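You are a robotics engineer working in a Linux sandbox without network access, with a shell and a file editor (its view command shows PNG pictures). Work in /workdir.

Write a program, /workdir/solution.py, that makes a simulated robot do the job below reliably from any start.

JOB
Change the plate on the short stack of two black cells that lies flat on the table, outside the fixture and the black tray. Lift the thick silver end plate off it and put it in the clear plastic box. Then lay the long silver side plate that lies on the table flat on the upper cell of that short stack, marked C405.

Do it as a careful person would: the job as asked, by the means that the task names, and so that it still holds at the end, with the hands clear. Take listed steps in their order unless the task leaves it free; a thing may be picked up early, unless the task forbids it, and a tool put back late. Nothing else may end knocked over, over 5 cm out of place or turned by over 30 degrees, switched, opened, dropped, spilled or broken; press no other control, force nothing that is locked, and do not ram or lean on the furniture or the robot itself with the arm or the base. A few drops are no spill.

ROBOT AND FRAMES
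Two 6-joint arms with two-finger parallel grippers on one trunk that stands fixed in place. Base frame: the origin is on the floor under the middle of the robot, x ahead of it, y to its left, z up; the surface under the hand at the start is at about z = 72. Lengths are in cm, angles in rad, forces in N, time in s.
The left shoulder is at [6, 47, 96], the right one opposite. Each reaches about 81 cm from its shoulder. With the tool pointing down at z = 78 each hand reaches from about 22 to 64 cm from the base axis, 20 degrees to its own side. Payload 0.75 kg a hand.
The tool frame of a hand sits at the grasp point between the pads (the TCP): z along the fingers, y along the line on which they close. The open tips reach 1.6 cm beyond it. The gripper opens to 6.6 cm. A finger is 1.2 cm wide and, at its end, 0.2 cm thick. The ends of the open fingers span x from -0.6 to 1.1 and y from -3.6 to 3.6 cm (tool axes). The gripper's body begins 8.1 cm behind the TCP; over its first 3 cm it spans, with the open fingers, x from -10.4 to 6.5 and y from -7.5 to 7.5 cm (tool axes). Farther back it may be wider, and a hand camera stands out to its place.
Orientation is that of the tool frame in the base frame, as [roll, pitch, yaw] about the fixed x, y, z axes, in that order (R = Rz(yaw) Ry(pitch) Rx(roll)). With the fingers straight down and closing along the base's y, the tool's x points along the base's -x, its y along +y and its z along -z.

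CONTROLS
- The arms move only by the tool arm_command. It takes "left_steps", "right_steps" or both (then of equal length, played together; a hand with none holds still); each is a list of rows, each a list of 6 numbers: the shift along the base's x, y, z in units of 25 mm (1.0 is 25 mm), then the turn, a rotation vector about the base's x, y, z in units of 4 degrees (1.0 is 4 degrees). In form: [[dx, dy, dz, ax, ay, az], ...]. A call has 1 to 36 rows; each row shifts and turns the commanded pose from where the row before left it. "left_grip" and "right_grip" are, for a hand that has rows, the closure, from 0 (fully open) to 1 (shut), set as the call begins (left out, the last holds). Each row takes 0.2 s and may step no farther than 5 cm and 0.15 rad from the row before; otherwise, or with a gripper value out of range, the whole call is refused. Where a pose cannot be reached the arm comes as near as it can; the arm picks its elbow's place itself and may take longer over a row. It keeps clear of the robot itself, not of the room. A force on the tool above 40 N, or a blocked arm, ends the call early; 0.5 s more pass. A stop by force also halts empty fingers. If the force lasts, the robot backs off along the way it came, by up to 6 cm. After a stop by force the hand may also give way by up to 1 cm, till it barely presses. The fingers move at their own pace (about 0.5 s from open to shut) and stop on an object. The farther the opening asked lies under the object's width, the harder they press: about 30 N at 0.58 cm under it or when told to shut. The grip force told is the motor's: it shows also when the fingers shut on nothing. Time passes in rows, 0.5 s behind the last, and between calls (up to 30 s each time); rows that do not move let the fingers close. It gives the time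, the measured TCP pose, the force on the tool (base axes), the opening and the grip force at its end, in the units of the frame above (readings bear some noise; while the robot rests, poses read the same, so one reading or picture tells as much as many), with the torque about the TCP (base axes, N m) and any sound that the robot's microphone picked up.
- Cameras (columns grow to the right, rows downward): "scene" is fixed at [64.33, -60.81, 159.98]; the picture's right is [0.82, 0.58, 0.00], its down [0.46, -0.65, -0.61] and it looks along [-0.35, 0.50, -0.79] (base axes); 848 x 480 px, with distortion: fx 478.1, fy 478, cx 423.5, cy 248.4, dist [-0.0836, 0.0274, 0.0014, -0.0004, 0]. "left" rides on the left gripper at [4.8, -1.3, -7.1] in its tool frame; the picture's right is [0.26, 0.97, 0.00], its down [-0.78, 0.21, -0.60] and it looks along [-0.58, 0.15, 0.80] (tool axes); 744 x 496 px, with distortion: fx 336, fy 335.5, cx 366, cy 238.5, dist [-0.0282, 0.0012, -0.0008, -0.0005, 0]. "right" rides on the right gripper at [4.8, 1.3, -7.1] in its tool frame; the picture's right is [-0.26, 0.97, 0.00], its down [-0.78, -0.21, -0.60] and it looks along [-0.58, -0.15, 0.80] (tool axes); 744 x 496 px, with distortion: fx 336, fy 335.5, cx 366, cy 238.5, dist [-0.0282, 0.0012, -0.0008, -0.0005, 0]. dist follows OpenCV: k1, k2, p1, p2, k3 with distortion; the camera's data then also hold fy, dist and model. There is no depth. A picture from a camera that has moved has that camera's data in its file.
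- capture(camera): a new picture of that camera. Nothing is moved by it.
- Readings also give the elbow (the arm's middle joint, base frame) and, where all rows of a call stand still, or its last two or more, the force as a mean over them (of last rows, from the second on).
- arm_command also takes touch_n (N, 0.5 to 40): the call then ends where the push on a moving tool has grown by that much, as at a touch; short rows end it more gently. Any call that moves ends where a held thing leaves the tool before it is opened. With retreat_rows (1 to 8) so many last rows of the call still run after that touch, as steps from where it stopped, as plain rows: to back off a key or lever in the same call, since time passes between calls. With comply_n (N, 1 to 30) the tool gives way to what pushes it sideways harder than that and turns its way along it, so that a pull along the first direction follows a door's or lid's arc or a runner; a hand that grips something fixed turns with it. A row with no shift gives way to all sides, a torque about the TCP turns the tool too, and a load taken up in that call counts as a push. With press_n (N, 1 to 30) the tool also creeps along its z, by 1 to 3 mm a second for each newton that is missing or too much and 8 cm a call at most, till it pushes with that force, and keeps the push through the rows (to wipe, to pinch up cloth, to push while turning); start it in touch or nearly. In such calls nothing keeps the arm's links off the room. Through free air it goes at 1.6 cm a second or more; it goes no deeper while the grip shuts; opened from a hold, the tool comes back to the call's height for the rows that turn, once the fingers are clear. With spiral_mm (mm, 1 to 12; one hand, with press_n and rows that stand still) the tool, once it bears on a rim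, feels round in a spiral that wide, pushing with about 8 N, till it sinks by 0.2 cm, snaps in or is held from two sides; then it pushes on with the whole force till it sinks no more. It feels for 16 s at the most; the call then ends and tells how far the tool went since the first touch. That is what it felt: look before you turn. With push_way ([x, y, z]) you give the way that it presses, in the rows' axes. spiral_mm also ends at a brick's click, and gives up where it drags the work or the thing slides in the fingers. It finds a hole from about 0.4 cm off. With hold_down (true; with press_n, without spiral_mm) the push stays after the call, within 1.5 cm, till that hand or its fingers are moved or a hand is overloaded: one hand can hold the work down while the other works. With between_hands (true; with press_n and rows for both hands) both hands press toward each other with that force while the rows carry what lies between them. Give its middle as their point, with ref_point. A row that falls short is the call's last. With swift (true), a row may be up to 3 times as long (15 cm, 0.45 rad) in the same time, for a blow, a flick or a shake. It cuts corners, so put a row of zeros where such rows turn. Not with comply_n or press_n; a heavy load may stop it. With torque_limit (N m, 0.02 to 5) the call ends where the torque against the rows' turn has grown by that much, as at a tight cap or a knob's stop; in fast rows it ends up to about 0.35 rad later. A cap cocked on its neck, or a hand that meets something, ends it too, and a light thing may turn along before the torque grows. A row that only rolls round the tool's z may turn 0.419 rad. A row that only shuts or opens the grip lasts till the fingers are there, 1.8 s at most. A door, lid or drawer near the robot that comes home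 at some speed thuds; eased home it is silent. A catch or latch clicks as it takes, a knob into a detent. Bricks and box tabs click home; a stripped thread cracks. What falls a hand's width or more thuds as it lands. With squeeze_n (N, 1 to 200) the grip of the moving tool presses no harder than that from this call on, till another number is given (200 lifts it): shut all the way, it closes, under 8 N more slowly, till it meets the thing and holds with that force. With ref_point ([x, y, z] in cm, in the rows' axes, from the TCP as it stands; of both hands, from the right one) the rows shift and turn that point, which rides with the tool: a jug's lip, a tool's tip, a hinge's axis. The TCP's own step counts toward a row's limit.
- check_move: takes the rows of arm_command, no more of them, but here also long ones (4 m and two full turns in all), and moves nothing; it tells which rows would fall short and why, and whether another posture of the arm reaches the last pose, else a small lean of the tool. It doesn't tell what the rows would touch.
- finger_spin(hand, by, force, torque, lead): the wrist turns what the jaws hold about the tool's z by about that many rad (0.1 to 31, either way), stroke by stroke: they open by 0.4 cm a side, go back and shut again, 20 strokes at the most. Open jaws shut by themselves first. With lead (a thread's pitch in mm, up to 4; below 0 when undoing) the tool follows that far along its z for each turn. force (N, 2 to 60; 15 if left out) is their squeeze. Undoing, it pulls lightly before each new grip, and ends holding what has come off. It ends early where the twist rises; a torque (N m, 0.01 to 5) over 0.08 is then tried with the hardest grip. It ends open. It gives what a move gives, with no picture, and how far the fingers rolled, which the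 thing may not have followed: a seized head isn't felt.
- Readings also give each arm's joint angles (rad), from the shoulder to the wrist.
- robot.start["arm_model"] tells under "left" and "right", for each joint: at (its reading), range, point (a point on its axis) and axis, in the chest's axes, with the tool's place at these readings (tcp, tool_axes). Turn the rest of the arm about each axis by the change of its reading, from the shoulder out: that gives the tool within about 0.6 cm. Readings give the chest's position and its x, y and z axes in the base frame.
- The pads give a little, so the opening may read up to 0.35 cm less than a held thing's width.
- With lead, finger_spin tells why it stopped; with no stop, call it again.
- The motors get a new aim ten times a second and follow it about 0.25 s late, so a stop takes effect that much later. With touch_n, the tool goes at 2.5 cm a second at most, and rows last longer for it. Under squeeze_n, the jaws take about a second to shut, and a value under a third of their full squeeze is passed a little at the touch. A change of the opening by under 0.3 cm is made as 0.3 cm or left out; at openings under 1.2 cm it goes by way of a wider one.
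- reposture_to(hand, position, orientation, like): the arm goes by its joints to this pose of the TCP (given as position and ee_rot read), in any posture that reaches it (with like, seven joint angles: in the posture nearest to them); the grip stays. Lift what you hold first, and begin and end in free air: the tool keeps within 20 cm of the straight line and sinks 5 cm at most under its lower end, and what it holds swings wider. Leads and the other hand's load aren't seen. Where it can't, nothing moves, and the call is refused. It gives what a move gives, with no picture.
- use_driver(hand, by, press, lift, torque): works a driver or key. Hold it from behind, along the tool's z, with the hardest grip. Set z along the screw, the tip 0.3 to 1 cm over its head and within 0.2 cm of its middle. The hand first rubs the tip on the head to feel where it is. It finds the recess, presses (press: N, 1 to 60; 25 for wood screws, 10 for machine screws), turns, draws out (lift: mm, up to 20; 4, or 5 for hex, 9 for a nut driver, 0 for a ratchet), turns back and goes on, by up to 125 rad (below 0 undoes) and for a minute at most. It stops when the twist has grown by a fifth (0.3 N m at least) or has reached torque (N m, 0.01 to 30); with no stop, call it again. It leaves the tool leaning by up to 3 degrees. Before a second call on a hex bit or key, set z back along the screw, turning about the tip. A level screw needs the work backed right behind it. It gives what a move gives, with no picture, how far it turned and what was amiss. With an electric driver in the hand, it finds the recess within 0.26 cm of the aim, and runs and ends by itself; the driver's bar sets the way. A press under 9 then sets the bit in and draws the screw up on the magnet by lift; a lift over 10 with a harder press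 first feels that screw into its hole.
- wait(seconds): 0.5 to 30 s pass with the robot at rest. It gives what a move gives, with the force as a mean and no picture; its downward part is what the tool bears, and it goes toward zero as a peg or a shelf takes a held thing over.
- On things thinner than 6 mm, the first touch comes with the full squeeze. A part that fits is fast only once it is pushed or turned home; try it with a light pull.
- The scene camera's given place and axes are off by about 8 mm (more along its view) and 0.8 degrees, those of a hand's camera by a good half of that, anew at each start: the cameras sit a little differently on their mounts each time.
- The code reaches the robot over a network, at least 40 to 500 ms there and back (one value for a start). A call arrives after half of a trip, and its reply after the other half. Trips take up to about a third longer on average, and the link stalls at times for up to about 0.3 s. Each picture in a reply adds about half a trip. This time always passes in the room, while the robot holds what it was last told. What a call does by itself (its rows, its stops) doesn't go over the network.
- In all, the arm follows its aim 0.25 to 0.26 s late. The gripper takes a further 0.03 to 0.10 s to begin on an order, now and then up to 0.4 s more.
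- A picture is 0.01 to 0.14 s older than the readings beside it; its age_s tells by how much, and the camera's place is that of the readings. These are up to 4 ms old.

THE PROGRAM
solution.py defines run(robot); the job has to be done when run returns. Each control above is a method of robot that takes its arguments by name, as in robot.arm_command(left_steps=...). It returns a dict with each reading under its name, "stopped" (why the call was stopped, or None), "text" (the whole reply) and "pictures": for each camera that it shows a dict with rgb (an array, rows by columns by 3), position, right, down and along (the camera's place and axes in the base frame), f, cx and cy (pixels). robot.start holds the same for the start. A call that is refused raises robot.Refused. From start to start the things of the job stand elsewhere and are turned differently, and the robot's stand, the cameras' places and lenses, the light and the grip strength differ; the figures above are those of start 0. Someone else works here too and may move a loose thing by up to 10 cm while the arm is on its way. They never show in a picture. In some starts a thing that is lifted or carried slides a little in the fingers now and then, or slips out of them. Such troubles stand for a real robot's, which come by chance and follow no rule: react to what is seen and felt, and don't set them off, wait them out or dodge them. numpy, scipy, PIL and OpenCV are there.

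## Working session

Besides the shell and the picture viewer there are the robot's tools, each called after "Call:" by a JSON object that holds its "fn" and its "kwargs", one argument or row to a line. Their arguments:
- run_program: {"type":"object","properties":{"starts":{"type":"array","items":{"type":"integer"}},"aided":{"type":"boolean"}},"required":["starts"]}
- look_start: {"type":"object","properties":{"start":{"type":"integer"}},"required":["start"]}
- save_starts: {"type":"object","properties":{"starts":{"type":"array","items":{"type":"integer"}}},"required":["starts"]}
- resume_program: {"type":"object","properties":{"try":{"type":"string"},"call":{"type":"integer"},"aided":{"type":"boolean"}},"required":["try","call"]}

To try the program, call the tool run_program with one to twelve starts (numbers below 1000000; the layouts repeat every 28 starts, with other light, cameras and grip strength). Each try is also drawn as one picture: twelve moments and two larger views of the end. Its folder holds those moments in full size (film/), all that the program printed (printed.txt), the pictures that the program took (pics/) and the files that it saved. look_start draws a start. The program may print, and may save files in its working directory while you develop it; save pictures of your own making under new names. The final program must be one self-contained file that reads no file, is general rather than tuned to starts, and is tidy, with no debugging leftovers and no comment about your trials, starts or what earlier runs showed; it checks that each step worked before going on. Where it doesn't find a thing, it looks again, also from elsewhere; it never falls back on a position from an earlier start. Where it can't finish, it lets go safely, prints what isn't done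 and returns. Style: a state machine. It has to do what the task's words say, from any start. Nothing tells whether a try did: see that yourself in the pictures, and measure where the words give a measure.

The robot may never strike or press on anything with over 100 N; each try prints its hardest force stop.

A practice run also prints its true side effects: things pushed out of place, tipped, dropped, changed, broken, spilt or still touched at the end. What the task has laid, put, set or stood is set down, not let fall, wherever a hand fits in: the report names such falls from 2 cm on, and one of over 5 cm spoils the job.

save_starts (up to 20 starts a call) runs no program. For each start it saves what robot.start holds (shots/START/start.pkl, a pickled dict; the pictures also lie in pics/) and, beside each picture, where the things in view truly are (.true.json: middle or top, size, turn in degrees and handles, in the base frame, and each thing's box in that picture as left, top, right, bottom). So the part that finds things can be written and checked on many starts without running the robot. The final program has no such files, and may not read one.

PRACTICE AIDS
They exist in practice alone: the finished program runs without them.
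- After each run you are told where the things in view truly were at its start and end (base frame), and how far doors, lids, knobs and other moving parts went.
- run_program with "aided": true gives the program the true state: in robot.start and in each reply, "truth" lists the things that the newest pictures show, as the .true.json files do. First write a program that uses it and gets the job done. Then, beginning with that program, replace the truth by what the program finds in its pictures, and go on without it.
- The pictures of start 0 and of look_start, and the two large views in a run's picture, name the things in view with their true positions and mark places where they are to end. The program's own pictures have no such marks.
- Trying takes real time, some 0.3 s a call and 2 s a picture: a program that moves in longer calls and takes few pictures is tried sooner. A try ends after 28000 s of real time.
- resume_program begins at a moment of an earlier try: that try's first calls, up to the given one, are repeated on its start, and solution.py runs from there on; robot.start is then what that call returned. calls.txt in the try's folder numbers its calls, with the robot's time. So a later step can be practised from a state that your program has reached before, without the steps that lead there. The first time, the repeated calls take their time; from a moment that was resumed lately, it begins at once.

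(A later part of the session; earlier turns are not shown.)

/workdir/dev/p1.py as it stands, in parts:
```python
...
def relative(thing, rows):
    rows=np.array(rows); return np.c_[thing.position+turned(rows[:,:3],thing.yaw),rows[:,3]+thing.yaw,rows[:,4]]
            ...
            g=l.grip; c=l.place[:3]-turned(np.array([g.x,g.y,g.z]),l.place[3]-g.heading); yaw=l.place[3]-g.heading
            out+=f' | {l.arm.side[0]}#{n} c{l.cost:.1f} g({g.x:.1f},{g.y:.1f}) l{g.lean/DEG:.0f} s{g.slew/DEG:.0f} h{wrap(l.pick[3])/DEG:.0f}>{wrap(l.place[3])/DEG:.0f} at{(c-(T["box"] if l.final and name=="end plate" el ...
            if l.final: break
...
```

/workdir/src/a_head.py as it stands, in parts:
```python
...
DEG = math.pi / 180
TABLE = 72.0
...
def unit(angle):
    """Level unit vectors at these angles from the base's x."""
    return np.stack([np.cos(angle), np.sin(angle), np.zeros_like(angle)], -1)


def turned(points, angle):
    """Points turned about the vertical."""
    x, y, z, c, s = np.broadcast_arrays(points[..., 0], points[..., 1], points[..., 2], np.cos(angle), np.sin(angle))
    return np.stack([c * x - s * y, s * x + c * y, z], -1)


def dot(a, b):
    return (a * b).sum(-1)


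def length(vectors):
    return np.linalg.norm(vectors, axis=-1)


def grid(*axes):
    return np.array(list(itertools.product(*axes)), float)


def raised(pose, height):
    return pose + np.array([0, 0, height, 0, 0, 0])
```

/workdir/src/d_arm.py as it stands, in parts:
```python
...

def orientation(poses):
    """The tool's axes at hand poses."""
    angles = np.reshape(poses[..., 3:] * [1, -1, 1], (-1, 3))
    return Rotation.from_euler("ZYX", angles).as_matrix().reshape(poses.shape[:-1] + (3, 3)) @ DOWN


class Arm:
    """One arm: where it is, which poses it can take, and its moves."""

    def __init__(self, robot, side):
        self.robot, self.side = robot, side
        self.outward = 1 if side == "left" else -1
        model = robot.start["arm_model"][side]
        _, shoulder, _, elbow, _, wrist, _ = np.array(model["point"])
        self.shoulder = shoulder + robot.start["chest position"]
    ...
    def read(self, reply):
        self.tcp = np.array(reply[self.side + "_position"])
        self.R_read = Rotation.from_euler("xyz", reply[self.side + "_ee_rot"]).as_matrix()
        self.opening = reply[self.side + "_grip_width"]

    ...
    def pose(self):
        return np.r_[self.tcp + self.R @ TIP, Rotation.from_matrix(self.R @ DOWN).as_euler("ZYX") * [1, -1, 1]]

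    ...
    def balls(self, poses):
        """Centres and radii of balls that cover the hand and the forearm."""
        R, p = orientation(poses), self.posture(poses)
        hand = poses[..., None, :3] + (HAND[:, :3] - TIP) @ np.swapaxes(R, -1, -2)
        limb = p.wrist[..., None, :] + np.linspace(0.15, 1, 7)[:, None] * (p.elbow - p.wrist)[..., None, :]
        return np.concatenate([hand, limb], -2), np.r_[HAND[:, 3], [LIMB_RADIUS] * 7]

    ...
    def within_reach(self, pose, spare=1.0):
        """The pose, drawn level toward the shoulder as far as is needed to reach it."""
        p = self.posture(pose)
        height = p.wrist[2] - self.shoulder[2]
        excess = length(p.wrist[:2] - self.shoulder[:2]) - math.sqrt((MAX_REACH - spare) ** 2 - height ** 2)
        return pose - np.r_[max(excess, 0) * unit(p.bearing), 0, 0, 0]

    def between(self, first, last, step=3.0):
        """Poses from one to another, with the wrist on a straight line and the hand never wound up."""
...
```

```bash
cd /workdir && python3 - <<'EOF'
import re
p='/workdir/src/d_arm.py'; s=open(p).read()
a=s.index('def orientation'); b=s.index('class Arm')
s=s[:a]+'''def orientation(poses):
    """The tool's axes at hand poses."""
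    heading, lean, roll = poses[..., 3], poses[..., 4, None], poses[..., 5, None]
    ahead, left, up = unit(heading), unit(heading + math.pi / 2), np.array([0, 0, 1.0])
    down = np.sin(lean) * ahead - np.cos(lean) * up
    return np.stack([-np.cos(lean) * ahead - np.sin(lean) * up, np.cos(roll) * left - np.sin(roll) * down,
                     np.sin(roll) * left + np.cos(roll) * down], -1)


'''+s[b:]
open(p,'w').write(s)
p='/workdir/src/a_head.py'; s=open(p).read()
s=s.replace('''    return (a * b).sum(-1)''','''    return np.einsum("...i,...i", a, b)''').replace('''    return np.linalg.norm(vectors, axis=-1)''','''    return np.sqrt(dot(vectors, vectors))''')
open(p,'w').write(s)
EOF
cat > src/e_plan.py <<'EOF'
# ---------------------------------------------------------------- planning

def beyond(points, centre, half, yaw):
    """How far points lie outside a level rectangle, along its two axes."""
    x, y, c, s = points[..., 0] - centre[0], points[..., 1] - centre[1], math.cos(yaw), math.sin(yaw)
    return abs(c * x + s * y) - half[0], abs(c * y - s * x) - half[1]


class Block(namedtuple("Block", "centre half top yaw")):
    """An upright solid, from the floor to its top."""

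    def gap(self, points):
        x, y = beyond(points, self.centre, self.half, self.yaw)
        z = points[..., 2] - self.top
        outside = np.sqrt(np.maximum(x, 0) ** 2 + np.maximum(y, 0) ** 2 + np.maximum(z, 0) ** 2)
        return outside + np.minimum(np.maximum(np.maximum(x, y), z), 0)


class Walls(namedtuple("Walls", "centre top yaw")):
    """The sloping walls and the rim of the box."""

    def gap(self, points):
        x, y = beyond(points, self.centre, (9.8, 5.8), self.yaw)
        depth = self.top - points[..., 2]
        out = np.sqrt(np.maximum(x, 0) ** 2 + np.maximum(y, 0) ** 2) - np.interp(depth, [0, 16], [5.1, 3.3])
        rim = np.interp(depth, [1.7, 3.2], [1.2, 0.15])
        return np.sqrt(np.maximum(np.maximum(-out, out - rim), 0) ** 2 + np.minimum(depth, 0) ** 2)


def obstacle_of(thing):
    top = thing.position[2] + thing.shape.size[2]
    if thing.shape is BOX:
        return Walls(thing.position, top, thing.yaw)
    return Block(thing.position, thing.shape.size / 2, top, thing.yaw)


TABLE_TOP = Block((0, 0), (200, 200), TABLE, 0)
PLATFORM = Block((0, 0), (19, 62), 83.5, 0)
TRUNK = Block((-3, 0), (5, 5), 200, 0)

Grip = namedtuple("Grip", "x y z heading lean cost droop")
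Leg = namedtuple("Leg", "arm grip pick place final cost")


def end_plate_grips():
    """Pinches of the middle rib, which balance the plate, and of a cross rib, which reach farther."""
    middle = [Grip(0.4 * math.cos(heading), 0, 0.5, heading, lean * DEG, (lean / 45) ** 4, 0)
              for heading, lean in grid((0, math.pi), range(5, 40, 5))]
    cross = [Grip(x, -1.6 * math.sin(heading), 0.5, heading, lean * DEG, 1 + (lean / 50) ** 4, 2)
             for x, heading, lean in grid((-2.6, 2.6), (-math.pi / 2, math.pi / 2), (20, 30, 35, 40, 45))]
    return Grip(*np.array(middle + cross).T)


def side_plate_grips():
    """Pinches of either flange, at its middle or a little short of it."""
    return Grip(*np.array([
        Grip((0.4 - short) * math.cos(heading), y, 0.15, heading, lean * DEG, (lean / 60) ** 4 + (short / 3) ** 2, short / 2)
        for y, heading, lean, short in grid((-5.3, 5.3), (0, math.pi), (0, 15, 25, 35, 40, 45), (0, 2, 3, 4))]).T)


GRIPS = {END_PLATE: end_plate_grips(), SIDE_PLATE: side_plate_grips()}
SLEWS = {END_PLATE: np.arange(-20, 21, 5) * DEG, SIDE_PLATE: np.zeros(1)}  # turns that the closing fingers take up


def hand_poses(spots, grip):
    """The hand's poses for a part at spots (x, y, z, yaw), one row a spot and one column a grip."""
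    yaw = spots[:, 3:4]
    tips = spots[:, None, :3] + turned(np.stack(np.atleast_1d(grip.x, grip.y, grip.z), -1), yaw)
    return np.concatenate([tips, np.stack(np.broadcast_arrays(yaw + grip.heading, grip.lean, 0.0), -1)], -1)


def outline(shape):
    """Points round the underside of a part."""
    steps = np.linspace(-0.5, 0.5, 9)
    return np.r_[grid(steps, (-0.5, 0.5), [0]), grid((-0.5, 0.5), steps[2:-2:2], [0])] * shape.size


def load_of(shape, grip):
    """The outline of a held part, from the fingertips, with x along the hand's heading."""
    return turned(outline(shape) - [grip.x, grip.y, grip.z + grip.droop], -grip.heading)


def spot_of(thing):
    return np.r_[thing.position, thing.yaw]


def penalty(margins):
    """Zero where all margins are 1 or more, growing toward 0, and endless below it."""
    return np.where(margins.min(-1) < 0, np.inf, (np.clip(1 - margins, 0, 1) ** 2).sum(-1))


class Room:
    """The obstacles that an arm has to keep clear of."""

    def __init__(self, obstacles):
        self.obstacles = obstacles

    def gap(self, points):
        return np.min([obstacle.gap(points) for obstacle in self.obstacles], 0)

    def hand_gap(self, arm, poses):
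        centres, radii = arm.balls(poses)
        return (self.gap(centres) - radii).min(-1)

    def pose_cost(self, arm, poses):
        cost = 2 * penalty(arm.ease(poses))
        able = np.isfinite(cost)
        if able.any():
            cost[able] += 4 * penalty((self.hand_gap(arm, poses[able])[:, None] - 0.9) / 1.6)
        return cost

    def spot_cost(self, shape, spots):
        """The cost of setting a part down at spots, by the room left round it."""
        points = spots[:, None, :3] + turned(outline(shape), spots[:, 3:4]) + [0, 0, 1]
        beside = [np.where(obstacle.top > spots[:, 2:3] + 0.5, obstacle.gap(points), 9) for obstacle in self.obstacles]
        return 3 * penalty((np.min(beside, (0, 2))[:, None] - 0.8) / 2.2)

    def passable(self, arm, stops, margin, load=None):
        """Whether the arm can go through these poses, keeping a margin or what it has at either end."""
        poses = np.concatenate([arm.between(a, b) for a, b in zip(stops, stops[1:])])
        ease = arm.ease(poses)
        if (ease < np.minimum(0, ease[0] - 0.1)).any():
            return False
        gaps = self.hand_gap(arm, poses)
        if load is not None:
            gaps = np.minimum(gaps, self.gap(poses[:, None, :3] + turned(load, poses[:, 3:4])).min(-1))
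        away = length(poses[:, None, :3] - poses[[0, -1], :3])
        return (gaps >= np.minimum(margin, (gaps[[0, -1]] - 0.4 + 0.06 * away).min(-1))).all()

    def routes(self, arm, first, last, load):
        yield [last]
        for climb in (0, 3, 6, 9, 12, 16, 20):
            height = max(first[2], last[2]) + climb
            up, over = (arm.within_reach(np.r_[pose[:2], height, pose[3:]]) for pose in (first, last))
            yield [up, over, last]
            middle = np.median(arm.between(up, over), 0)
            if load is None:
                yield [up, arm.within_reach(middle * [1, 1, 1, 1, 0, 0]), over, last]
            for dx, dy, turn in [(-7, 0, 0), (0, 0, -0.7), (0, 0, 0.7), (7, -5, 0), (-7, 7, 0)]:
                yield [up, arm.within_reach(middle + [dx, dy * arm.outward, 0, turn, 0, 0]), over, last]

    def route(self, arm, first, last, load=None):
        """The stops on a clear way from one pose to another, or None."""
        for margin in (3.5, 2.2):
            for stops in self.routes(arm, first, last, load):
                if self.passable(arm, [first] + stops, margin, load):
                    return stops
        return None


def legs(rooms, part, goals, stages):
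    """Ways to pick a part up and set it down at a goal, or at a stage on the way to one; best first.

    Goals and stages are rows of (x, y, z, yaw, cost); `rooms` gives each arm's obstacles.
    """
    grips, slews, spots = GRIPS[part.shape], SLEWS[part.shape], np.r_[goals, stages]
    places, onward = {}, np.full(len(stages), np.inf)
    for arm, room in rooms.items():
        places[arm] = room.pose_cost(arm, hand_poses(spots, grips)) + room.spot_cost(part.shape, spots)[:, None]
        finish = (places[arm][:len(goals)] + goals[:, 4:]).min(0)
        onward = np.minimum(onward, (places[arm][len(goals):] + grips.cost + finish).min(1))
    later = spots[:, 4] + np.r_[np.zeros(len(goals)), onward]
    found = []
    for arm, room in rooms.items():
        picks = hand_poses(spot_of(part)[None], grips) + slews[:, None, None] * np.eye(6)[3]
        costs = room.pose_cost(arm, picks) + (slews[:, None] / (17 * DEG)) ** 2 + grips.cost
        total = costs.min(0) + places[arm] + later[:, None]
        for g, grip in enumerate(itertools.starmap(Grip, zip(*grips))):
            found += [Leg(arm, grip, picks[costs[:, g].argmin(), g], hand_poses(spots[[s]], grip)[0, 0], s < len(goals), total[s, g])
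                      for s in np.argsort(total[:, g])[:3] if np.isfinite(total[s, g])]
    return sorted(found, key=lambda leg: leg.cost)

EOF
sed -i 's/block_of(st),Walls(T\[.box.\])/obstacle_of(st),obstacle_of(T["box"])/; s/ s{g.slew\/DEG:.0f}//; s/print(out,.%.1fs.%(time.time()-t0))/print(out,"%.1fs"%(time.time()-t0),flush=True)/' dev/p1.py; timeout 500 python3 dev/p1.py
```

```text
 0 end  | r#1 c5.5 g(-0.4,0.0) l30 h85>0 at[-4.5  0. ] gap[2.1 2.8] r[56.4 51.2] rt(1, 86) | r#0 c3.1 g(-0.4,0.0) l10 h0>-180 at[0. 0.] gap[3.2 1.1] r[56.3 38.5] rt(3, 92) 0.5s
 0 side | l#0 c1.5 g(1.6,-5.3) l45 h-92>-10 at[0. 0.] gap[2.3 2.3] r[36.2 56.8] rt(4, 87) 0.8s
 1 end  | r#0 c8.6 g(2.6,-1.6) l40 h5>-15 at[-4.5 -1.5] gap[2.8 2.8] r[56.1 54.6] rt(1, 88) | r#0 c4.6 g(-0.4,0.0) l25 h70>172 at[0. 0.] gap[3.1 0.9] r[57.1 43.7] rt(3, 92) 0.1s
 1 side | l#0 c1.6 g(-0.4,-5.3) l45 h-50>-10 at[0.  0.6] gap[2.3 2.3] r[41.7 57.1] rt(4, 86) 0.5s
 2 end  | l#0 c11.6 g(-2.6,-1.6) l45 h-20>-75 at[-4.5  0. ] gap[2.6 2.6] r[57.3 56.9] rt(4, 88) | r#3 c8.8 g(-0.4,0.0) l30 h15>15 at[-4.5  0. ] gap[2. 2.] r[56.6 56.6] rt(1, 86) | r#3 c8.8 g(-0.4,0.0) l30 h15>15 at[-4.5  0. ] gap[2. 2.] r[56.6 56.6] rt(1, 86) 1.8s
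 2 side | l#0 c1.1 g(-1.6,5.3) l45 h21>-5 at[0. 0.] gap[2.3 2.3] r[43.2 56.5] rt(3, 87) 0.6s
 3 end  NONE 0.0s
 3 side | l#0 c2.2 g(-0.4,5.3) l0 h-2>-140 at[-5. 21.] gap[2.8 2.8] r[49.8 47.4] rt(3, 86) | l#0 c0.2 g(0.4,5.3) l40 h40>0 at[0. 0.] gap[2.4 2.4] r[44.5 55.9] rt(3, 86) 1.1s
 4 end  | l#0 c7.5 g(-2.6,-1.6) l45 h-5>-75 at[-4.5  0. ] gap[2.6 2.6] r[56.6 53. ] rt(3, 94) | r#9 c6.3 g(-0.4,0.0) l30 h10>15 at[-4.5  0. ] gap[2.3 2. ] r[53.9 53.4] rt(1, 86) | r#9 c6.3 g(-0.4,0.0) l30 h10>15 at[-4.5  0. ] gap[2.3 2. ] r[53.9 53.4] rt(1, 86) 5.3s
 4 side | l#0 c0.3 g(0.4,5.3) l40 h3>0 at[0. 0.] gap[2.4 2.4] r[44.8 56.4] rt(3, 86) 0.7s
 5 end  | l#0 c9.9 g(-2.6,-1.6) l45 h-20>-60 at[-4.5 -1.5] gap[2.6 2.6] r[57.3 55.2] rt(1, 88) | r#6 c6.5 g(-0.4,0.0) l30 h30>45 at[-4.5 -1.5] gap[2.3 2.4] r[54.6 54.3] rt(1, 86) | r#0 c4.0 g(-0.4,0.0) l25 h45>-89 at[0. 0.] gap[2.8 0.9] r[56.1 40.4] rt(3, 92) 2.0s
 5 side | l#0 c1.1 g(1.6,-5.3) l45 h77>-5 at[0. 0.] gap[2.3 2.3] r[44.5 56.5] rt(3, 87) 0.6s
 6 end  | r#0 c9.4 g(-2.6,-1.6) l45 h0>-15 at[-4.5  1.5] gap[2.6 2.6] r[56.1 57.3] rt(1, 88) | r#6 c7.0 g(-0.4,0.0) l30 h70>15 at[-4.5  0. ] gap[2.2 2. ] r[54.5 53.1] rt(4, 86) | r#9 c7.0 g(-0.4,0.0) l30 h10>15 at[-4.5  0. ] gap[2.3 2. ] r[53.5 53.1] rt(1, 86) 4.1s
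 6 side | l#0 c2.8 g(0.4,-5.3) l0 h-122>-80 at[-20.  21.] gap[2.8 2.8] r[39.7 45.2] rt(1, 77) | r#0 c0.8 g(-0.4,-5.3) l45 h100>10 at[0. 0.] gap[2.3 2.3] r[54.3 55.9] rt(3, 86) 1.1s
 7 end  | r#1 c5.5 g(-0.4,0.0) l30 h85>0 at[-4.5  0. ] gap[2.2 2.8] r[56.4 51.2] rt(1, 86) | r#0 c3.1 g(-0.4,0.0) l10 h0>-180 at[0. 0.] gap[3.2 1.1] r[56.3 38.5] rt(3, 92) 0.4s
 7 side | l#0 c2.2 g(-0.4,5.3) l0 h-53>-140 at[-15.  16.] gap[2.8 2.8] r[46.3 45.2] rt(4, 80) | r#0 c0.2 g(0.4,5.3) l35 h40>5 at[0. 0.] gap[2.6 2.6] r[55.8 56. ] rt(3, 86) 1.3s
 8 end  | r#1 c5.5 g(-0.4,0.0) l30 h85>0 at[-4.5  0. ] gap[2.2 2.8] r[56.4 51.2] rt(1, 86) | r#0 c3.1 g(-0.4,0.0) l10 h0>-180 at[0. 0.] gap[3.2 1.1] r[56.3 38.5] rt(3, 92) 0.4s
 8 side | l#0 c2.2 g(-0.4,5.3) l0 h-43>-140 at[-15.  16.] gap[2.8 2.8] r[48.7 45.2] rt(4, 80) | r#0 c0.2 g(0.4,5.3) l35 h40>5 at[0. 0.] gap[2.6 2.6] r[55.8 56. ] rt(3, 86) 1.1s
 9 end  | l#0 c7.5 g(-2.6,-1.6) l45 h-5>-75 at[-4.5  0. ] gap[2.6 2.6] r[56.5 52.9] rt(3, 94) | r#9 c6.3 g(-0.4,0.0) l30 h10>15 at[-4.5  0. ] gap[2.3 2. ] r[53.9 53.4] rt(1, 86) | r#9 c6.3 g(-0.4,0.0) l30 h10>15 at[-4.5  0. ] gap[2.3 2. ] r[53.9 53.4] rt(1, 86) 5.2s
 9 side | l#0 c2.3 g(-0.4,5.3) l0 h-27>-160 at[ 0. 26.] gap[2.8 2.8] r[36.2 48.1] rt(4, 80) | l#0 c0.3 g(0.4,5.3) l40 h20>0 at[0. 0.] gap[2.4 2.4] r[41.1 56.3] rt(3, 86) 1.4s
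10 end  | l#0 c7.5 g(-2.6,-1.6) l45 h-5>-75 at[-4.5  0. ] gap[2.6 2.6] r[56.5 52.9] rt(3, 94) | r#9 c6.3 g(-0.4,0.0) l30 h10>15 at[-4.5  0. ] gap[2.3 2. ] r[53.9 53.4] rt(1, 86) | r#9 c6.3 g(-0.4,0.0) l30 h10>15 at[-4.5  0. ] gap[2.3 2. ] r[53.9 53.4] rt(1, 86) 5.1s
10 side | l#0 c0.3 g(-0.4,-5.3) l40 h9>0 at[0. 0.] gap[2.4 2.4] r[37.9 56.3] rt(3, 86) 0.7s
11 end  | r#0 c4.2 g(-0.4,0.0) l25 h85>170 at[0. 0.] gap[3.1 0.9] r[56.5 40.9] rt(3, 92) 0.1s
11 side | l#3 c2.1 g(0.4,-5.3) l0 h-49>-140 at[10. 31.] gap[2.8 2.7] r[40.5 50.2] rt(4, 80) | l#0 c0.1 g(-0.4,-5.3) l35 h40>0 at[0. 0.] gap[2.6 2.6] r[46.1 54.4] rt(4, 86) 2.1s
12 end  | r#0 c6.9 g(2.6,-1.6) l30 h0>-30 at[-4.5 -1.5] gap[3. 3.] r[55.8 55.8] rt(1, 88) | r#0 c3.6 g(-0.4,0.0) l15 h60>-180 at[0. 0.] gap[3.2 1.1] r[56.3 37.1] rt(3, 92) 0.2s
12 side | l#0 c2.2 g(-0.4,5.3) l15 h21>-160 at[-15.  16.] gap[2.9 2.9] r[55. 44.] rt(3, 86) | r#0 c0.2 g(0.4,-5.3) l40 h20>0 at[ 0. -0.] gap[2.4 2.4] r[55.5 51.7] rt(3, 86) 1.2s
13 end  | r#0 c9.4 g(-2.6,-1.6) l45 h0>-15 at[-4.5  1.5] gap[2.6 2.6] r[56.1 57.3] rt(1, 88) | r#6 c7.0 g(-0.4,0.0) l30 h70>15 at[-4.5  0. ] gap[2.2 2. ] r[54.5 53.1] rt(4, 86) | r#9 c7.0 g(-0.4,0.0) l30 h10>15 at[-4.5  0. ] gap[2.3 2. ] r[53.5 53.1] rt(1, 86) 4.0s
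13 side | l#0 c2.8 g(0.4,5.3) l0 h91>100 at[-20.  21.] gap[2.8 2.8] r[53.4 42.9] rt(1, 77) | r#0 c0.8 g(0.4,5.3) l45 h100>10 at[0. 0.] gap[2.3 2.3] r[54.3 55.8] rt(3, 86) 1.2s
14 end  | r#0 c5.0 g(-0.4,0.0) l25 h85>-179 at[0. 0.] gap[3.1 0.9] r[56.5 39.8] rt(3, 92) 0.1s
14 side | l#0 c0.1 g(-0.4,-5.3) l35 h-130>0 at[0. 0.] gap[2.6 2.6] r[45.2 54.4] rt(3, 86) 0.7s
15 end  | l#0 c7.5 g(-2.6,-1.6) l45 h-5>-75 at[-4.5  0. ] gap[2.6 2.6] r[56.5 52.9] rt(3, 94) | r#9 c6.3 g(-0.4,0.0) l30 h10>15 at[-4.5  0. ] gap[2.3 2. ] r[53.9 53.4] rt(1, 86) | r#9 c6.3 g(-0.4,0.0) l30 h10>15 at[-4.5  0. ] gap[2.3 2. ] r[53.9 53.4] rt(1, 86) 5.2s
15 side | l#0 c0.3 g(0.4,5.3) l40 h-73>0 at[0. 0.] gap[2.4 2.4] r[40.6 56.3] rt(3, 86) 0.7s
16 end  | l#0 c11.6 g(-2.6,-1.6) l45 h-20>-75 at[-4.5  0. ] gap[2.6 2.6] r[57.3 56.9] rt(4, 88) | r#3 c8.9 g(-0.4,0.0) l30 h15>15 at[-4.5  0. ] gap[2. 2.] r[56.6 56.6] rt(1, 86) | r#3 c8.9 g(-0.4,0.0) l30 h15>15 at[-4.5  0. ] gap[2. 2.] r[56.6 56.6] rt(1, 86) 1.6s
16 side | l#0 c1.1 g(-1.6,5.3) l45 h91>-5 at[0. 0.] gap[2.3 2.3] r[47.7 56.5] rt(3, 87) 0.6s
17 end  | r#0 c7.4 g(2.6,-1.6) l30 h0>-30 at[-4.5 -1.5] gap[3. 3.] r[55.9 55.8] rt(1, 88) | r#12 c6.3 g(-0.4,0.0) l30 h60>45 at[-4.5 -1.5] gap[3. 3.] r[51.1 50.7] rt(1, 86) | r#12 c6.3 g(-0.4,0.0) l30 h45>45 at[-4.5 -1.5] gap[3. 3.] r[50.7 50.7] rt(1, 86) 6.3s
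17 side | l#0 c2.3 g(0.4,5.3) l0 h87>-160 at[-10.  26.] gap[2.8 2.8] r[52.6 47.8] rt(3, 86) | l#0 c0.3 g(-0.4,-5.3) l40 h20>0 at[0. 0.] gap[2.4 2.4] r[33.6 56.3] rt(3, 86) 1.3s
18 end  | l#0 c7.5 g(-2.6,-1.6) l45 h-5>-75 at[-4.5  0. ] gap[2.6 2.6] r[56.5 52.9] rt(3, 94) | r#9 c6.3 g(-0.4,0.0) l30 h10>15 at[-4.5  0. ] gap[2.3 2. ] r[53.9 53.4] rt(1, 86) | r#9 c6.3 g(-0.4,0.0) l30 h10>15 at[-4.5  0. ] gap[2.3 2. ] r[53.9 53.4] rt(1, 86) 4.9s
18 side | l#0 c0.3 g(-0.4,-5.3) l40 h69>0 at[0. 0.] gap[2.4 2.4] r[43.9 56.3] rt(3, 86) 0.7s
19 end  NONE 0.0s
19 side | l#0 c1.8 g(1.6,-5.3) l25 h-1>-5 at[-0.6  0. ] gap[2.8 2.8] r[47.5 57.5] rt(3, 87) 0.5s
20 end  | l#0 c7.5 g(-2.6,-1.6) l45 h-5>-75 at[-4.5 -1.5] gap[2.6 2.6] r[56.5 53.9] rt(4, 88) | r#12 c6.4 g(-0.4,0.0) l30 h5>30 at[-4.5  0. ] gap[2.1 2.5] r[53.3 52.2] rt(1, 86) | r#9 c5.8 g(-0.4,0.0) l30 h30>30 at[-4.5  0. ] gap[2.5 2.5] r[52.2 52.2] rt(1, 86) 5.4s
20 side | l#0 c2.3 g(0.4,-5.3) l0 h-27>-160 at[ 0. 21.] gap[2.8 2.8] r[44.3 50.4] rt(3, 83) | l#0 c0.3 g(-0.4,-5.3) l40 h20>0 at[0. 0.] gap[2.4 2.4] r[44.2 56.3] rt(3, 86) 1.3s
21 end  | r#1 c5.5 g(-0.4,0.0) l30 h85>0 at[-4.5  0. ] gap[2.1 2.8] r[56.4 51.2] rt(1, 86) | r#0 c3.1 g(-0.4,0.0) l10 h0>-180 at[0. 0.] gap[3.2 1.1] r[56.3 38.5] rt(3, 92) 0.4s
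21 side | l#0 c1.5 g(1.6,-5.3) l45 h-173>-10 at[0. 0.] gap[2.3 2.3] r[53.6 56.8] rt(3, 93) 0.6s
22 end  | r#0 c7.5 g(2.6,-1.6) l30 h0>-30 at[-4.5 -1.5] gap[3. 3.] r[55.9 54.9] rt(1, 88) | r#9 c6.4 g(-0.4,0.0) l30 h60>45 at[-4.5 -1.5] gap[3. 3.] r[51.9 51.2] rt(1, 86) | r#9 c6.4 g(-0.4,0.0) l30 h45>45 at[-4.5 -1.5] gap[3. 3.] r[51.2 51.2] rt(1, 86) 4.8s
22 side | l#0 c2.3 g(0.4,5.3) l35 h-1>40 at[-20.  16.] gap[2.6 2.6] r[55. 47.] rt(1, 77) | r#0 c0.2 g(0.4,-5.3) l25 h40>-5 at[0. 0.] gap[2.8 2.3] r[54.6 55.8] rt(3, 86) 1.0s
23 end  | r#0 c5.5 g(-0.4,0.0) l30 h85>45 at[-4.5 -1.5] gap[3. 3.] r[56.4 47.3] rt(1, 86) | r#0 c3.0 g(-0.4,0.0) l5 h45>177 at[0. 0.] gap[3.2 1.2] r[56.5 31.9] rt(3, 92) 0.3s
23 side | l#0 c2.0 g(0.4,-5.3) l0 h-174>-180 at[-15.  16.] gap[2.7 2.8] r[37.5 45.6] rt(1, 77) | r#0 c0.0 g(-0.4,5.3) l25 h0>0 at[0. 0.] gap[2.8 2.8] r[55.4 51.9] rt(3, 86) 1.4s
24 end  | l#0 c12.7 g(-2.6,-1.6) l45 h-20>-60 at[-4.5 -1.5] gap[2.6 2.6] r[57.3 55.2] rt(4, 88) | r#3 c9.2 g(-0.4,0.0) l30 h30>30 at[-4.5 -1.5] gap[2.5 2.5] r[54.6 54.6] rt(1, 86) | r#3 c9.2 g(-0.4,0.0) l30 h30>30 at[-4.5 -1.5] gap[2.5 2.5] r[54.6 54.6] rt(1, 86) 1.6s
24 side | l#0 c1.6 g(0.4,5.3) l45 h-56>-10 at[0.  0.6] gap[2.3 2.3] r[51.4 57.1] rt(3, 86) 0.5s
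25 end  NONE 0.0s
25 side | l#0 c0.2 g(-0.4,-5.3) l40 h-145>0 at[0. 0.] gap[2.4 2.4] r[52.5 55.8] rt(4, 86) 0.6s
26 end  | r#1 c5.5 g(-0.4,0.0) l30 h85>0 at[-4.5  0. ] gap[2.1 2.8] r[56.4 51.2] rt(1, 86) | r#0 c3.1 g(-0.4,0.0) l10 h0>-180 at[0. 0.] gap[3.2 1.1] r[56.3 38.5] rt(3, 92) 0.4s
26 side | l#0 c1.5 g(-1.6,5.3) l45 h13>-10 at[0. 0.] gap[2.3 2.3] r[40.1 56.8] rt(3, 87) 0.6s
27 end  | r#0 c5.1 g(-0.4,0.0) l25 h85>-176 at[0. 0.] gap[3.1 0.9] r[56.5 41.4] rt(3, 92) 0.1s
27 side | l#0 c1.9 g(1.6,5.3) l45 h98>-15 at[0. 0.] gap[2.3 2.3] r[43.7 56.7] rt(3, 87) 0.7s
```

```bash
cd /workdir && python3 - <<'EOF'
p='/workdir/src/e_plan.py'; s=open(p).read()
a=s.index('def beyond'); b=s.index('def obstacle_of')
s=s[:a]+'''def outside(a, b):
    """The signed distance from a corner region, given the distances beyond its two sides."""
    return np.sqrt(np.maximum(a, 0) ** 2 + np.maximum(b, 0) ** 2) + np.minimum(np.maximum(a, b), 0)


def beyond(points, centre, half, yaw):
    """How far points lie outside a level rectangle, seen from above."""
    x, y, c, s = points[..., 0] - centre[0], points[..., 1] - centre[1], math.cos(yaw), math.sin(yaw)
    return outside(abs(c * x + s * y) - half[0], abs(c * y - s * x) - half[1])


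class Block(namedtuple("Block", "centre half top yaw")):
    """An upright solid, from the floor to its top."""

    def gap(self, points):
        return outside(beyond(points, self.centre, self.half, self.yaw), points[..., 2] - self.top)


class Walls(namedtuple("Walls", "centre top yaw")):
    """The sloping walls and the rim of the box."""

    def gap(self, points):
        depth = self.top - points[..., 2]
        out = beyond(points, self.centre, (9.8, 5.8), self.yaw) - np.interp(depth, [0, 16], [5.1, 3.3])
        return outside(np.maximum(-out, out - np.interp(depth, [1.7, 3.2], [1.2, 0.15])), -depth)


'''+s[b:]
open(p,'w').write(s)
EOF
timeout 500 python3 dev/p1.py | grep -v side
```

```text
 0 end  | r#9 c2.7 g(-0.4,0.0) l35 h90>0 at[-2.5  0. ] gap[2.1 2.7] r[56.2 51.4] rt(1, 86) | r#0 c0.4 g(-0.4,0.0) l15 h0>-180 at[0. 0.] gap[3.2 2.7] r[56.4 40.2] rt(3, 92) 2.5s
 1 end  | r#0 c4.1 g(2.6,-1.6) l40 h5>-15 at[-4.5 -1.5] gap[2.8 2.8] r[56.1 54.6] rt(1, 88) | r#0 c0.4 g(-0.4,0.0) l30 h75>172 at[0. 0.] gap[3.  2.4] r[56.1 45.3] rt(3, 92) 0.1s
 2 end  | l#0 c6.4 g(-2.6,-1.6) l45 h-20>-60 at[-4.5  1.5] gap[2.6 2.6] r[57.3 53.2] rt(4, 88) | r#8 c3.1 g(-0.4,0.0) l35 h30>30 at[-4.5  1.5] gap[2.4 2.4] r[55.1 55.1] rt(1, 86) | r#8 c3.1 g(-0.4,0.0) l35 h30>30 at[-4.5  1.5] gap[2.4 2.4] r[55.1 55.1] rt(1, 86) 4.2s
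 3 end  | l#0 c8.2 g(-2.6,-1.6) l35 h-15>-45 at[-4.5  1.5] gap[2.9 2.9] r[56.9 51.5] rt(4, 88) | l#3 c6.9 g(-2.6,-1.6) l30 h-45>-45 at[-4.5  1.5] gap[3. 3.] r[53.2 53.2] rt(1, 88) | l#3 c6.9 g(-2.6,-1.6) l30 h-45>-45 at[-4.5  1.5] gap[3. 3.] r[53.2 53.2] rt(1, 88) 1.6s
 4 end  | l#3 c3.7 g(-2.6,-1.6) l45 h-5>-75 at[-2.5  0. ] gap[2.6 2.6] r[56.6 54.5] rt(3, 94) | r#3 c0.6 g(-0.4,0.0) l30 h10>-180 at[0. 0.] gap[2.3 2.4] r[55.2 47.3] rt(3, 92) 1.9s
 5 end  | r#0 c4.7 g(2.6,-1.6) l45 h0>90 at[-4.5 -1.5] gap[2.6 2.6] r[55.9 56.6] rt(1, 88) | r#8 c2.5 g(0.4,0.0) l35 h0>45 at[-2.5 -1.5] gap[2.6 2.9] r[56.  54.2] rt(1, 86) | r#0 c0.2 g(0.4,0.0) l30 h45>91 at[0. 0.] gap[3.  2.4] r[55.9 31.2] rt(3, 92) 2.3s
 6 end  | r#0 c5.4 g(-2.6,-1.6) l40 h5>0 at[-4.5  1.5] gap[2.8 2.8] r[56.3 54.2] rt(1, 88) | r#0 c1.5 g(-0.4,0.0) l30 h85>-180 at[0. 0.] gap[2.2 2.4] r[56.2 49.8] rt(3, 92) 0.2s
 7 end  | r#7 c2.6 g(-0.4,0.0) l35 h90>0 at[-2.5  0. ] gap[2.2 2.7] r[56.3 51.4] rt(1, 86) | r#0 c0.4 g(-0.4,0.0) l15 h0>-180 at[0. 0.] gap[3.2 2.7] r[56.4 40.2] rt(3, 92) 2.0s
 8 end  | r#7 c2.6 g(-0.4,0.0) l35 h90>0 at[-2.5  0. ] gap[2.2 2.7] r[56.3 51.4] rt(1, 86) | r#0 c0.4 g(-0.4,0.0) l15 h0>-180 at[0. 0.] gap[3.2 2.7] r[56.4 40.2] rt(3, 92) 2.0s
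 9 end  | l#3 c3.7 g(-2.6,-1.6) l45 h-5>-75 at[-2.5  0. ] gap[2.6 2.6] r[56.5 54.5] rt(3, 94) | r#3 c0.5 g(-0.4,0.0) l30 h10>-180 at[0. 0.] gap[2.3 2.4] r[55.2 47.2] rt(3, 92) 1.8s
10 end  | l#3 c3.7 g(-2.6,-1.6) l45 h-5>-75 at[-2.5  0. ] gap[2.6 2.6] r[56.5 54.5] rt(3, 94) | r#3 c0.5 g(-0.4,0.0) l30 h10>-180 at[0. 0.] gap[2.3 2.4] r[55.2 47.2] rt(3, 92) 1.9s
11 end  | r#0 c0.3 g(-0.4,0.0) l30 h90>-10 at[0. 0.] gap[3.  2.4] r[55.9 28.3] rt(3, 92) 0.1s
12 end  | r#0 c2.8 g(-0.4,0.0) l30 h75>0 at[0. 0.] gap[3.  2.4] r[58.  25.6] rt(3, 92) 0.1s
13 end  | r#0 c5.4 g(-2.6,-1.6) l40 h5>0 at[-4.5  1.5] gap[2.8 2.8] r[56.3 54.2] rt(1, 88) | r#0 c1.5 g(-0.4,0.0) l30 h85>-180 at[0. 0.] gap[2.2 2.4] r[56.2 49.8] rt(3, 92) 0.2s
14 end  | r#0 c0.5 g(-0.4,0.0) l30 h90>1 at[0. 0.] gap[3.  2.4] r[55.9 25.1] rt(3, 92) 0.1s
15 end  | l#3 c3.7 g(-2.6,-1.6) l45 h-5>-75 at[-2.5  0. ] gap[2.6 2.6] r[56.5 54.5] rt(3, 94) | r#3 c0.5 g(-0.4,0.0) l30 h10>-180 at[0. 0.] gap[2.3 2.4] r[55.2 47.3] rt(3, 92) 1.9s
16 end  | l#0 c6.4 g(-2.6,-1.6) l45 h-20>-60 at[-4.5  1.5] gap[2.6 2.6] r[57.3 53.2] rt(4, 88) | r#8 c3.1 g(-0.4,0.0) l35 h30>30 at[-4.5  1.5] gap[2.4 2.4] r[55.1 55.1] rt(1, 86) | r#8 c3.1 g(-0.4,0.0) l35 h30>30 at[-4.5  1.5] gap[2.4 2.4] r[55.1 55.1] rt(1, 86) 4.1s
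17 end  | r#0 c3.1 g(-0.4,0.0) l35 h75>4 at[2.  0.1] gap[2.9 2. ] r[56.7 30.8] rt(3, 92) 0.1s
18 end  | l#3 c3.7 g(-2.6,-1.6) l45 h-5>-75 at[-2.5  0. ] gap[2.6 2.6] r[56.5 54.5] rt(3, 94) | r#3 c0.5 g(-0.4,0.0) l30 h10>-180 at[0. 0.] gap[2.3 2.4] r[55.2 47.3] rt(3, 92) 1.8s
19 end  | l#0 c8.2 g(-2.6,-1.6) l35 h-15>-45 at[-4.5  1.5] gap[2.9 2.9] r[57.  51.5] rt(4, 88) | l#3 c7.0 g(-2.6,-1.6) l30 h-45>-45 at[-4.5  1.5] gap[3. 3.] r[53.2 53.2] rt(1, 88) | l#3 c7.0 g(-2.6,-1.6) l30 h-45>-45 at[-4.5  1.5] gap[3. 3.] r[53.2 53.2] rt(1, 88) 1.5s
20 end  | l#2 c3.8 g(-2.6,-1.6) l45 h-5>-75 at[-2.5  0. ] gap[2.6 2.6] r[56.5 54.5] rt(3, 94) | r#0 c0.3 g(-0.4,0.0) l25 h15>179 at[0. 0.] gap[3.1 2.7] r[56.1 50.1] rt(3, 92) 0.8s
21 end  | r#9 c2.6 g(-0.4,0.0) l35 h90>0 at[-2.5  0. ] gap[2.1 2.7] r[56.2 51.4] rt(1, 86) | r#0 c0.4 g(-0.4,0.0) l15 h0>-180 at[0. 0.] gap[3.2 2.7] r[56.4 40.2] rt(3, 92) 2.5s
22 end  | r#0 c4.0 g(2.6,-1.6) l30 h0>-30 at[-4.5  0. ] gap[3. 3.] r[55.9 56. ] rt(1, 88) | r#0 c0.9 g(-0.4,0.0) l20 h60>176 at[0. 0.] gap[3.2 2.7] r[56.1 44.5] rt(3, 92) 0.3s
23 end  | r#0 c1.1 g(-0.4,0.0) l30 h85>-3 at[ 1.  -0.1] gap[3.  2.6] r[56.4 24.2] rt(3, 92) 0.1s
24 end  | r#0 c7.0 g(2.6,-1.6) l45 h0>-15 at[-4.5 -0. ] gap[2.3 2.6] r[55.9 55.3] rt(1, 88) | r#2 c5.4 g(-0.4,0.0) l35 h75>30 at[-2.5  0. ] gap[2.7 2.9] r[55.7 55.4] rt(4, 86) | r#2 c5.4 g(-0.4,0.0) l35 h30>30 at[-2.5  0. ] gap[2.9 2.9] r[55.4 55.4] rt(1, 86) 0.7s
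25 end  | l#0 c5.5 g(-2.6,-1.6) l40 h-10>-45 at[-4.5 -1.5] gap[2.8 2.8] r[56.2 51.9] rt(1, 88) | r#3 c1.7 g(-0.4,0.0) l35 h45>175 at[-2.   0.2] gap[2.9 2. ] r[56.1 53.4] rt(3, 92) 1.0s
26 end  | r#9 c2.6 g(-0.4,0.0) l35 h90>0 at[-2.5  0. ] gap[2.1 2.7] r[56.2 51.4] rt(1, 86) | r#0 c0.4 g(-0.4,0.0) l15 h0>-180 at[0. 0.] gap[3.2 2.7] r[56.4 40.2] rt(3, 92) 2.4s
27 end  | r#0 c0.7 g(-0.4,0.0) l30 h90>4 at[0. 0.] gap[3.  2.4] r[55.9 26.4] rt(3, 92) 0.1s
```

```bash
cd /workdir && cat >> dev/p1.py <<'EOF'
def why(room,arm,stops,load):
    poses=np.concatenate([arm.between(a,b) for a,b in zip(stops,stops[1:])])
    e=arm.ease(poses); g=room.hand_gap(arm,poses); lg=room.gap(poses[:,None,:3]+turned(load,poses[:,3:4])).min(-1)
    for q,a,b,c in zip(poses,e,g,lg): print(q[:3],q[3:]/DEG,a.argmin(),'%.2f gap %.1f load %.1f'%(a.min(),b,c))
if len(sys.argv)==2:
    part=T['end plate']
    goals=relative(T['box'],[[x,0,0.25,yaw,(x/3)**2] for x,yaw in grid(range(-2,3),(0,math.pi))])
    stages=relative(st,[[x,y,9,yaw,1.5+(x/7)**2+(y/3)**2] for x,y,yaw in grid((-4.5,-2.5,0,2.5,4.5),(-1.5,0,1.5),np.arange(0,360,15)*DEG)])
    l=legs(rooms,part,goals,stages)[0]; print(l.cost,l.grip,l.final); load=load_of(part.shape,l.grip)
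    a,b=l.arm.within_reach(raised(l.pick,5+l.grip.droop),0.3),l.arm.within_reach(raised(l.place,5+l.grip.droop),0.3)
    up, over = (l.arm.within_reach(np.r_[pose[:2], 94, pose[3:]]) for pose in (a,b))
    why(rooms[l.arm],l.arm,[a,up,over,b],load)
EOF
python3 dev/p1.py 0
```

```text
 0 end  | r#9 c2.7 g(-0.4,0.0) l35 h90>0 at[-2.5  0. ] gap[2.1 2.7] r[56.2 51.4] rt(1, 86) | r#0 c0.4 g(-0.4,0.0) l15 h0>-180 at[0. 0.] gap[3.2 2.7] r[56.4 40.2] rt(3, 92) 2.6s
 0 side | l#0 c1.5 g(1.6,-5.3) l45 h-92>-10 at[0. 0.] gap[2.3 2.3] r[36.2 56.8] rt(4, 87) 0.8s
1.332362159729446 Grip(x=np.float64(-0.4), y=np.float64(0.0), z=np.float64(0.5), heading=np.float64(3.141592653589793), lean=np.float64(0.5235987755982988), cost=np.float64(0.19753086419753083), droop=np.float64(0.0)) True
[54.7 -7.6 86.5] [85. 30.  0.] 0 0.56 gap 4.2 load 2.0
[54.5 -7.7 87.7] [85. 30.  0.] 0 0.56 gap 5.0 load 1.4
[54.1 -8.  90.2] [85. 30.  0.] 0 0.53 gap 7.2 load 1.8
[53.7 -8.2 92.8] [85. 30.  0.] 0 0.45 gap 9.6 load 4.2
[53.5 -8.3 94. ] [85. 30.  0.] 0 0.40 gap 10.7 load 5.3
[53.5 -8.3 94. ] [85. 30.  0.] 0 0.40 gap 10.7 load 5.3
[53.5 -8.4 94. ] [84.5 30.   0. ] 0 0.46 gap 10.7 load 5.3
[53.3 -8.6 94. ] [83.2 30.   0. ] 0 0.62 gap 10.7 load 5.3
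[53.1 -9.  94. ] [81. 30.  0.] 0 0.88 gap 10.6 load 5.3
[52.7 -9.4 94. ] [78.2 30.   0. ] 0 1.22 gap 10.6 load 5.3
[ 52.3 -10.1  94. ] [74.7 30.   0. ] 0 1.64 gap 10.5 load 5.3
[ 51.9 -10.8  94. ] [70.7 30.   0. ] 0 2.12 gap 10.3 load 5.3
[ 51.3 -11.7  94. ] [66.2 30.   0. ] 0 2.65 gap 9.8 load 5.3
[ 50.7 -12.8  94. ] [61.3 30.   0. ] 3 3.03 gap 9.1 load 5.3
[ 50. -14.  94.] [56.1 30.   0. ] 3 2.75 gap 8.6 load 5.3
[ 49.2 -15.3  94. ] [50.8 30.   0. ] 3 2.49 gap 8.4 load 5.3
[ 48.3 -16.7  94. ] [45.3 30.   0. ] 3 2.28 gap 8.3 load 5.3
[ 47.4 -18.1  94. ] [39.7 30.   0. ] 3 2.10 gap 8.4 load 5.3
[ 46.4 -19.7  94. ] [34.2 30.   0. ] 3 1.98 gap 8.3 load 5.3
[ 45.4 -21.2  94. ] [28.9 30.   0. ] 3 1.90 gap 8.3 load 5.3
[ 44.3 -22.7  94. ] [23.7 30.   0. ] 3 1.88 gap 8.4 load 5.3
[ 43.2 -24.2  94. ] [18.8 30.   0. ] 3 1.90 gap 8.7 load 5.3
[ 42.2 -25.5  94. ] [14.3 30.   0. ] 3 1.95 gap 9.1 load 5.3
[ 41.2 -26.8  94. ] [10.3 30.   0. ] 3 2.03 gap 9.5 load 5.3
[ 40.3 -27.9  94. ] [ 6.8 30.   0. ] 3 2.11 gap 10.0 load 5.6
[ 39.5 -28.8  94. ] [ 4. 30.  0.] 3 2.20 gap 10.5 load 6.2
[ 38.9 -29.4  94. ] [ 1.8 30.   0. ] 3 2.27 gap 10.9 load 6.7
[ 38.5 -29.9  94. ] [ 0.5 30.   0. ] 3 2.31 gap 11.1 load 7.1
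[ 38.4 -30.   94. ] [-0. 30.  0.] 3 2.33 gap 11.2 load 7.3
[ 38.4 -30.   94. ] [-0. 30.  0.] 3 2.33 gap 11.2 load 7.3
[ 38.4 -30.   93.4] [-0. 30.  0.] 3 2.24 gap 10.8 load 6.9
[ 38.4 -30.   91.9] [-0. 30.  0.] 3 2.01 gap 9.7 load 6.0
[ 38.4 -30.   89.8] [-0. 30.  0.] 3 1.68 gap 8.3 load 5.1
[ 38.4 -30.   87.2] [-0. 30.  0.] 3 1.30 gap 7.1 load 4.8
[ 38.4 -30.   84.5] [-0. 30.  0.] 3 0.93 gap 5.5 load 4.5
[ 38.4 -30.   82. ] [-0. 30.  0.] 3 0.63 gap 3.9 load 4.2
[ 38.4 -30.   79.8] [-0. 30.  0.] 3 0.44 gap 3.4 load 4.0
[ 38.4 -30.   78.3] [-0. 30.  0.] 3 0.35 gap 3.2 load 3.8
[ 38.4 -30.   77.8] [-0. 30.  0.] 3 0.33 gap 3.2 load 3.8
```

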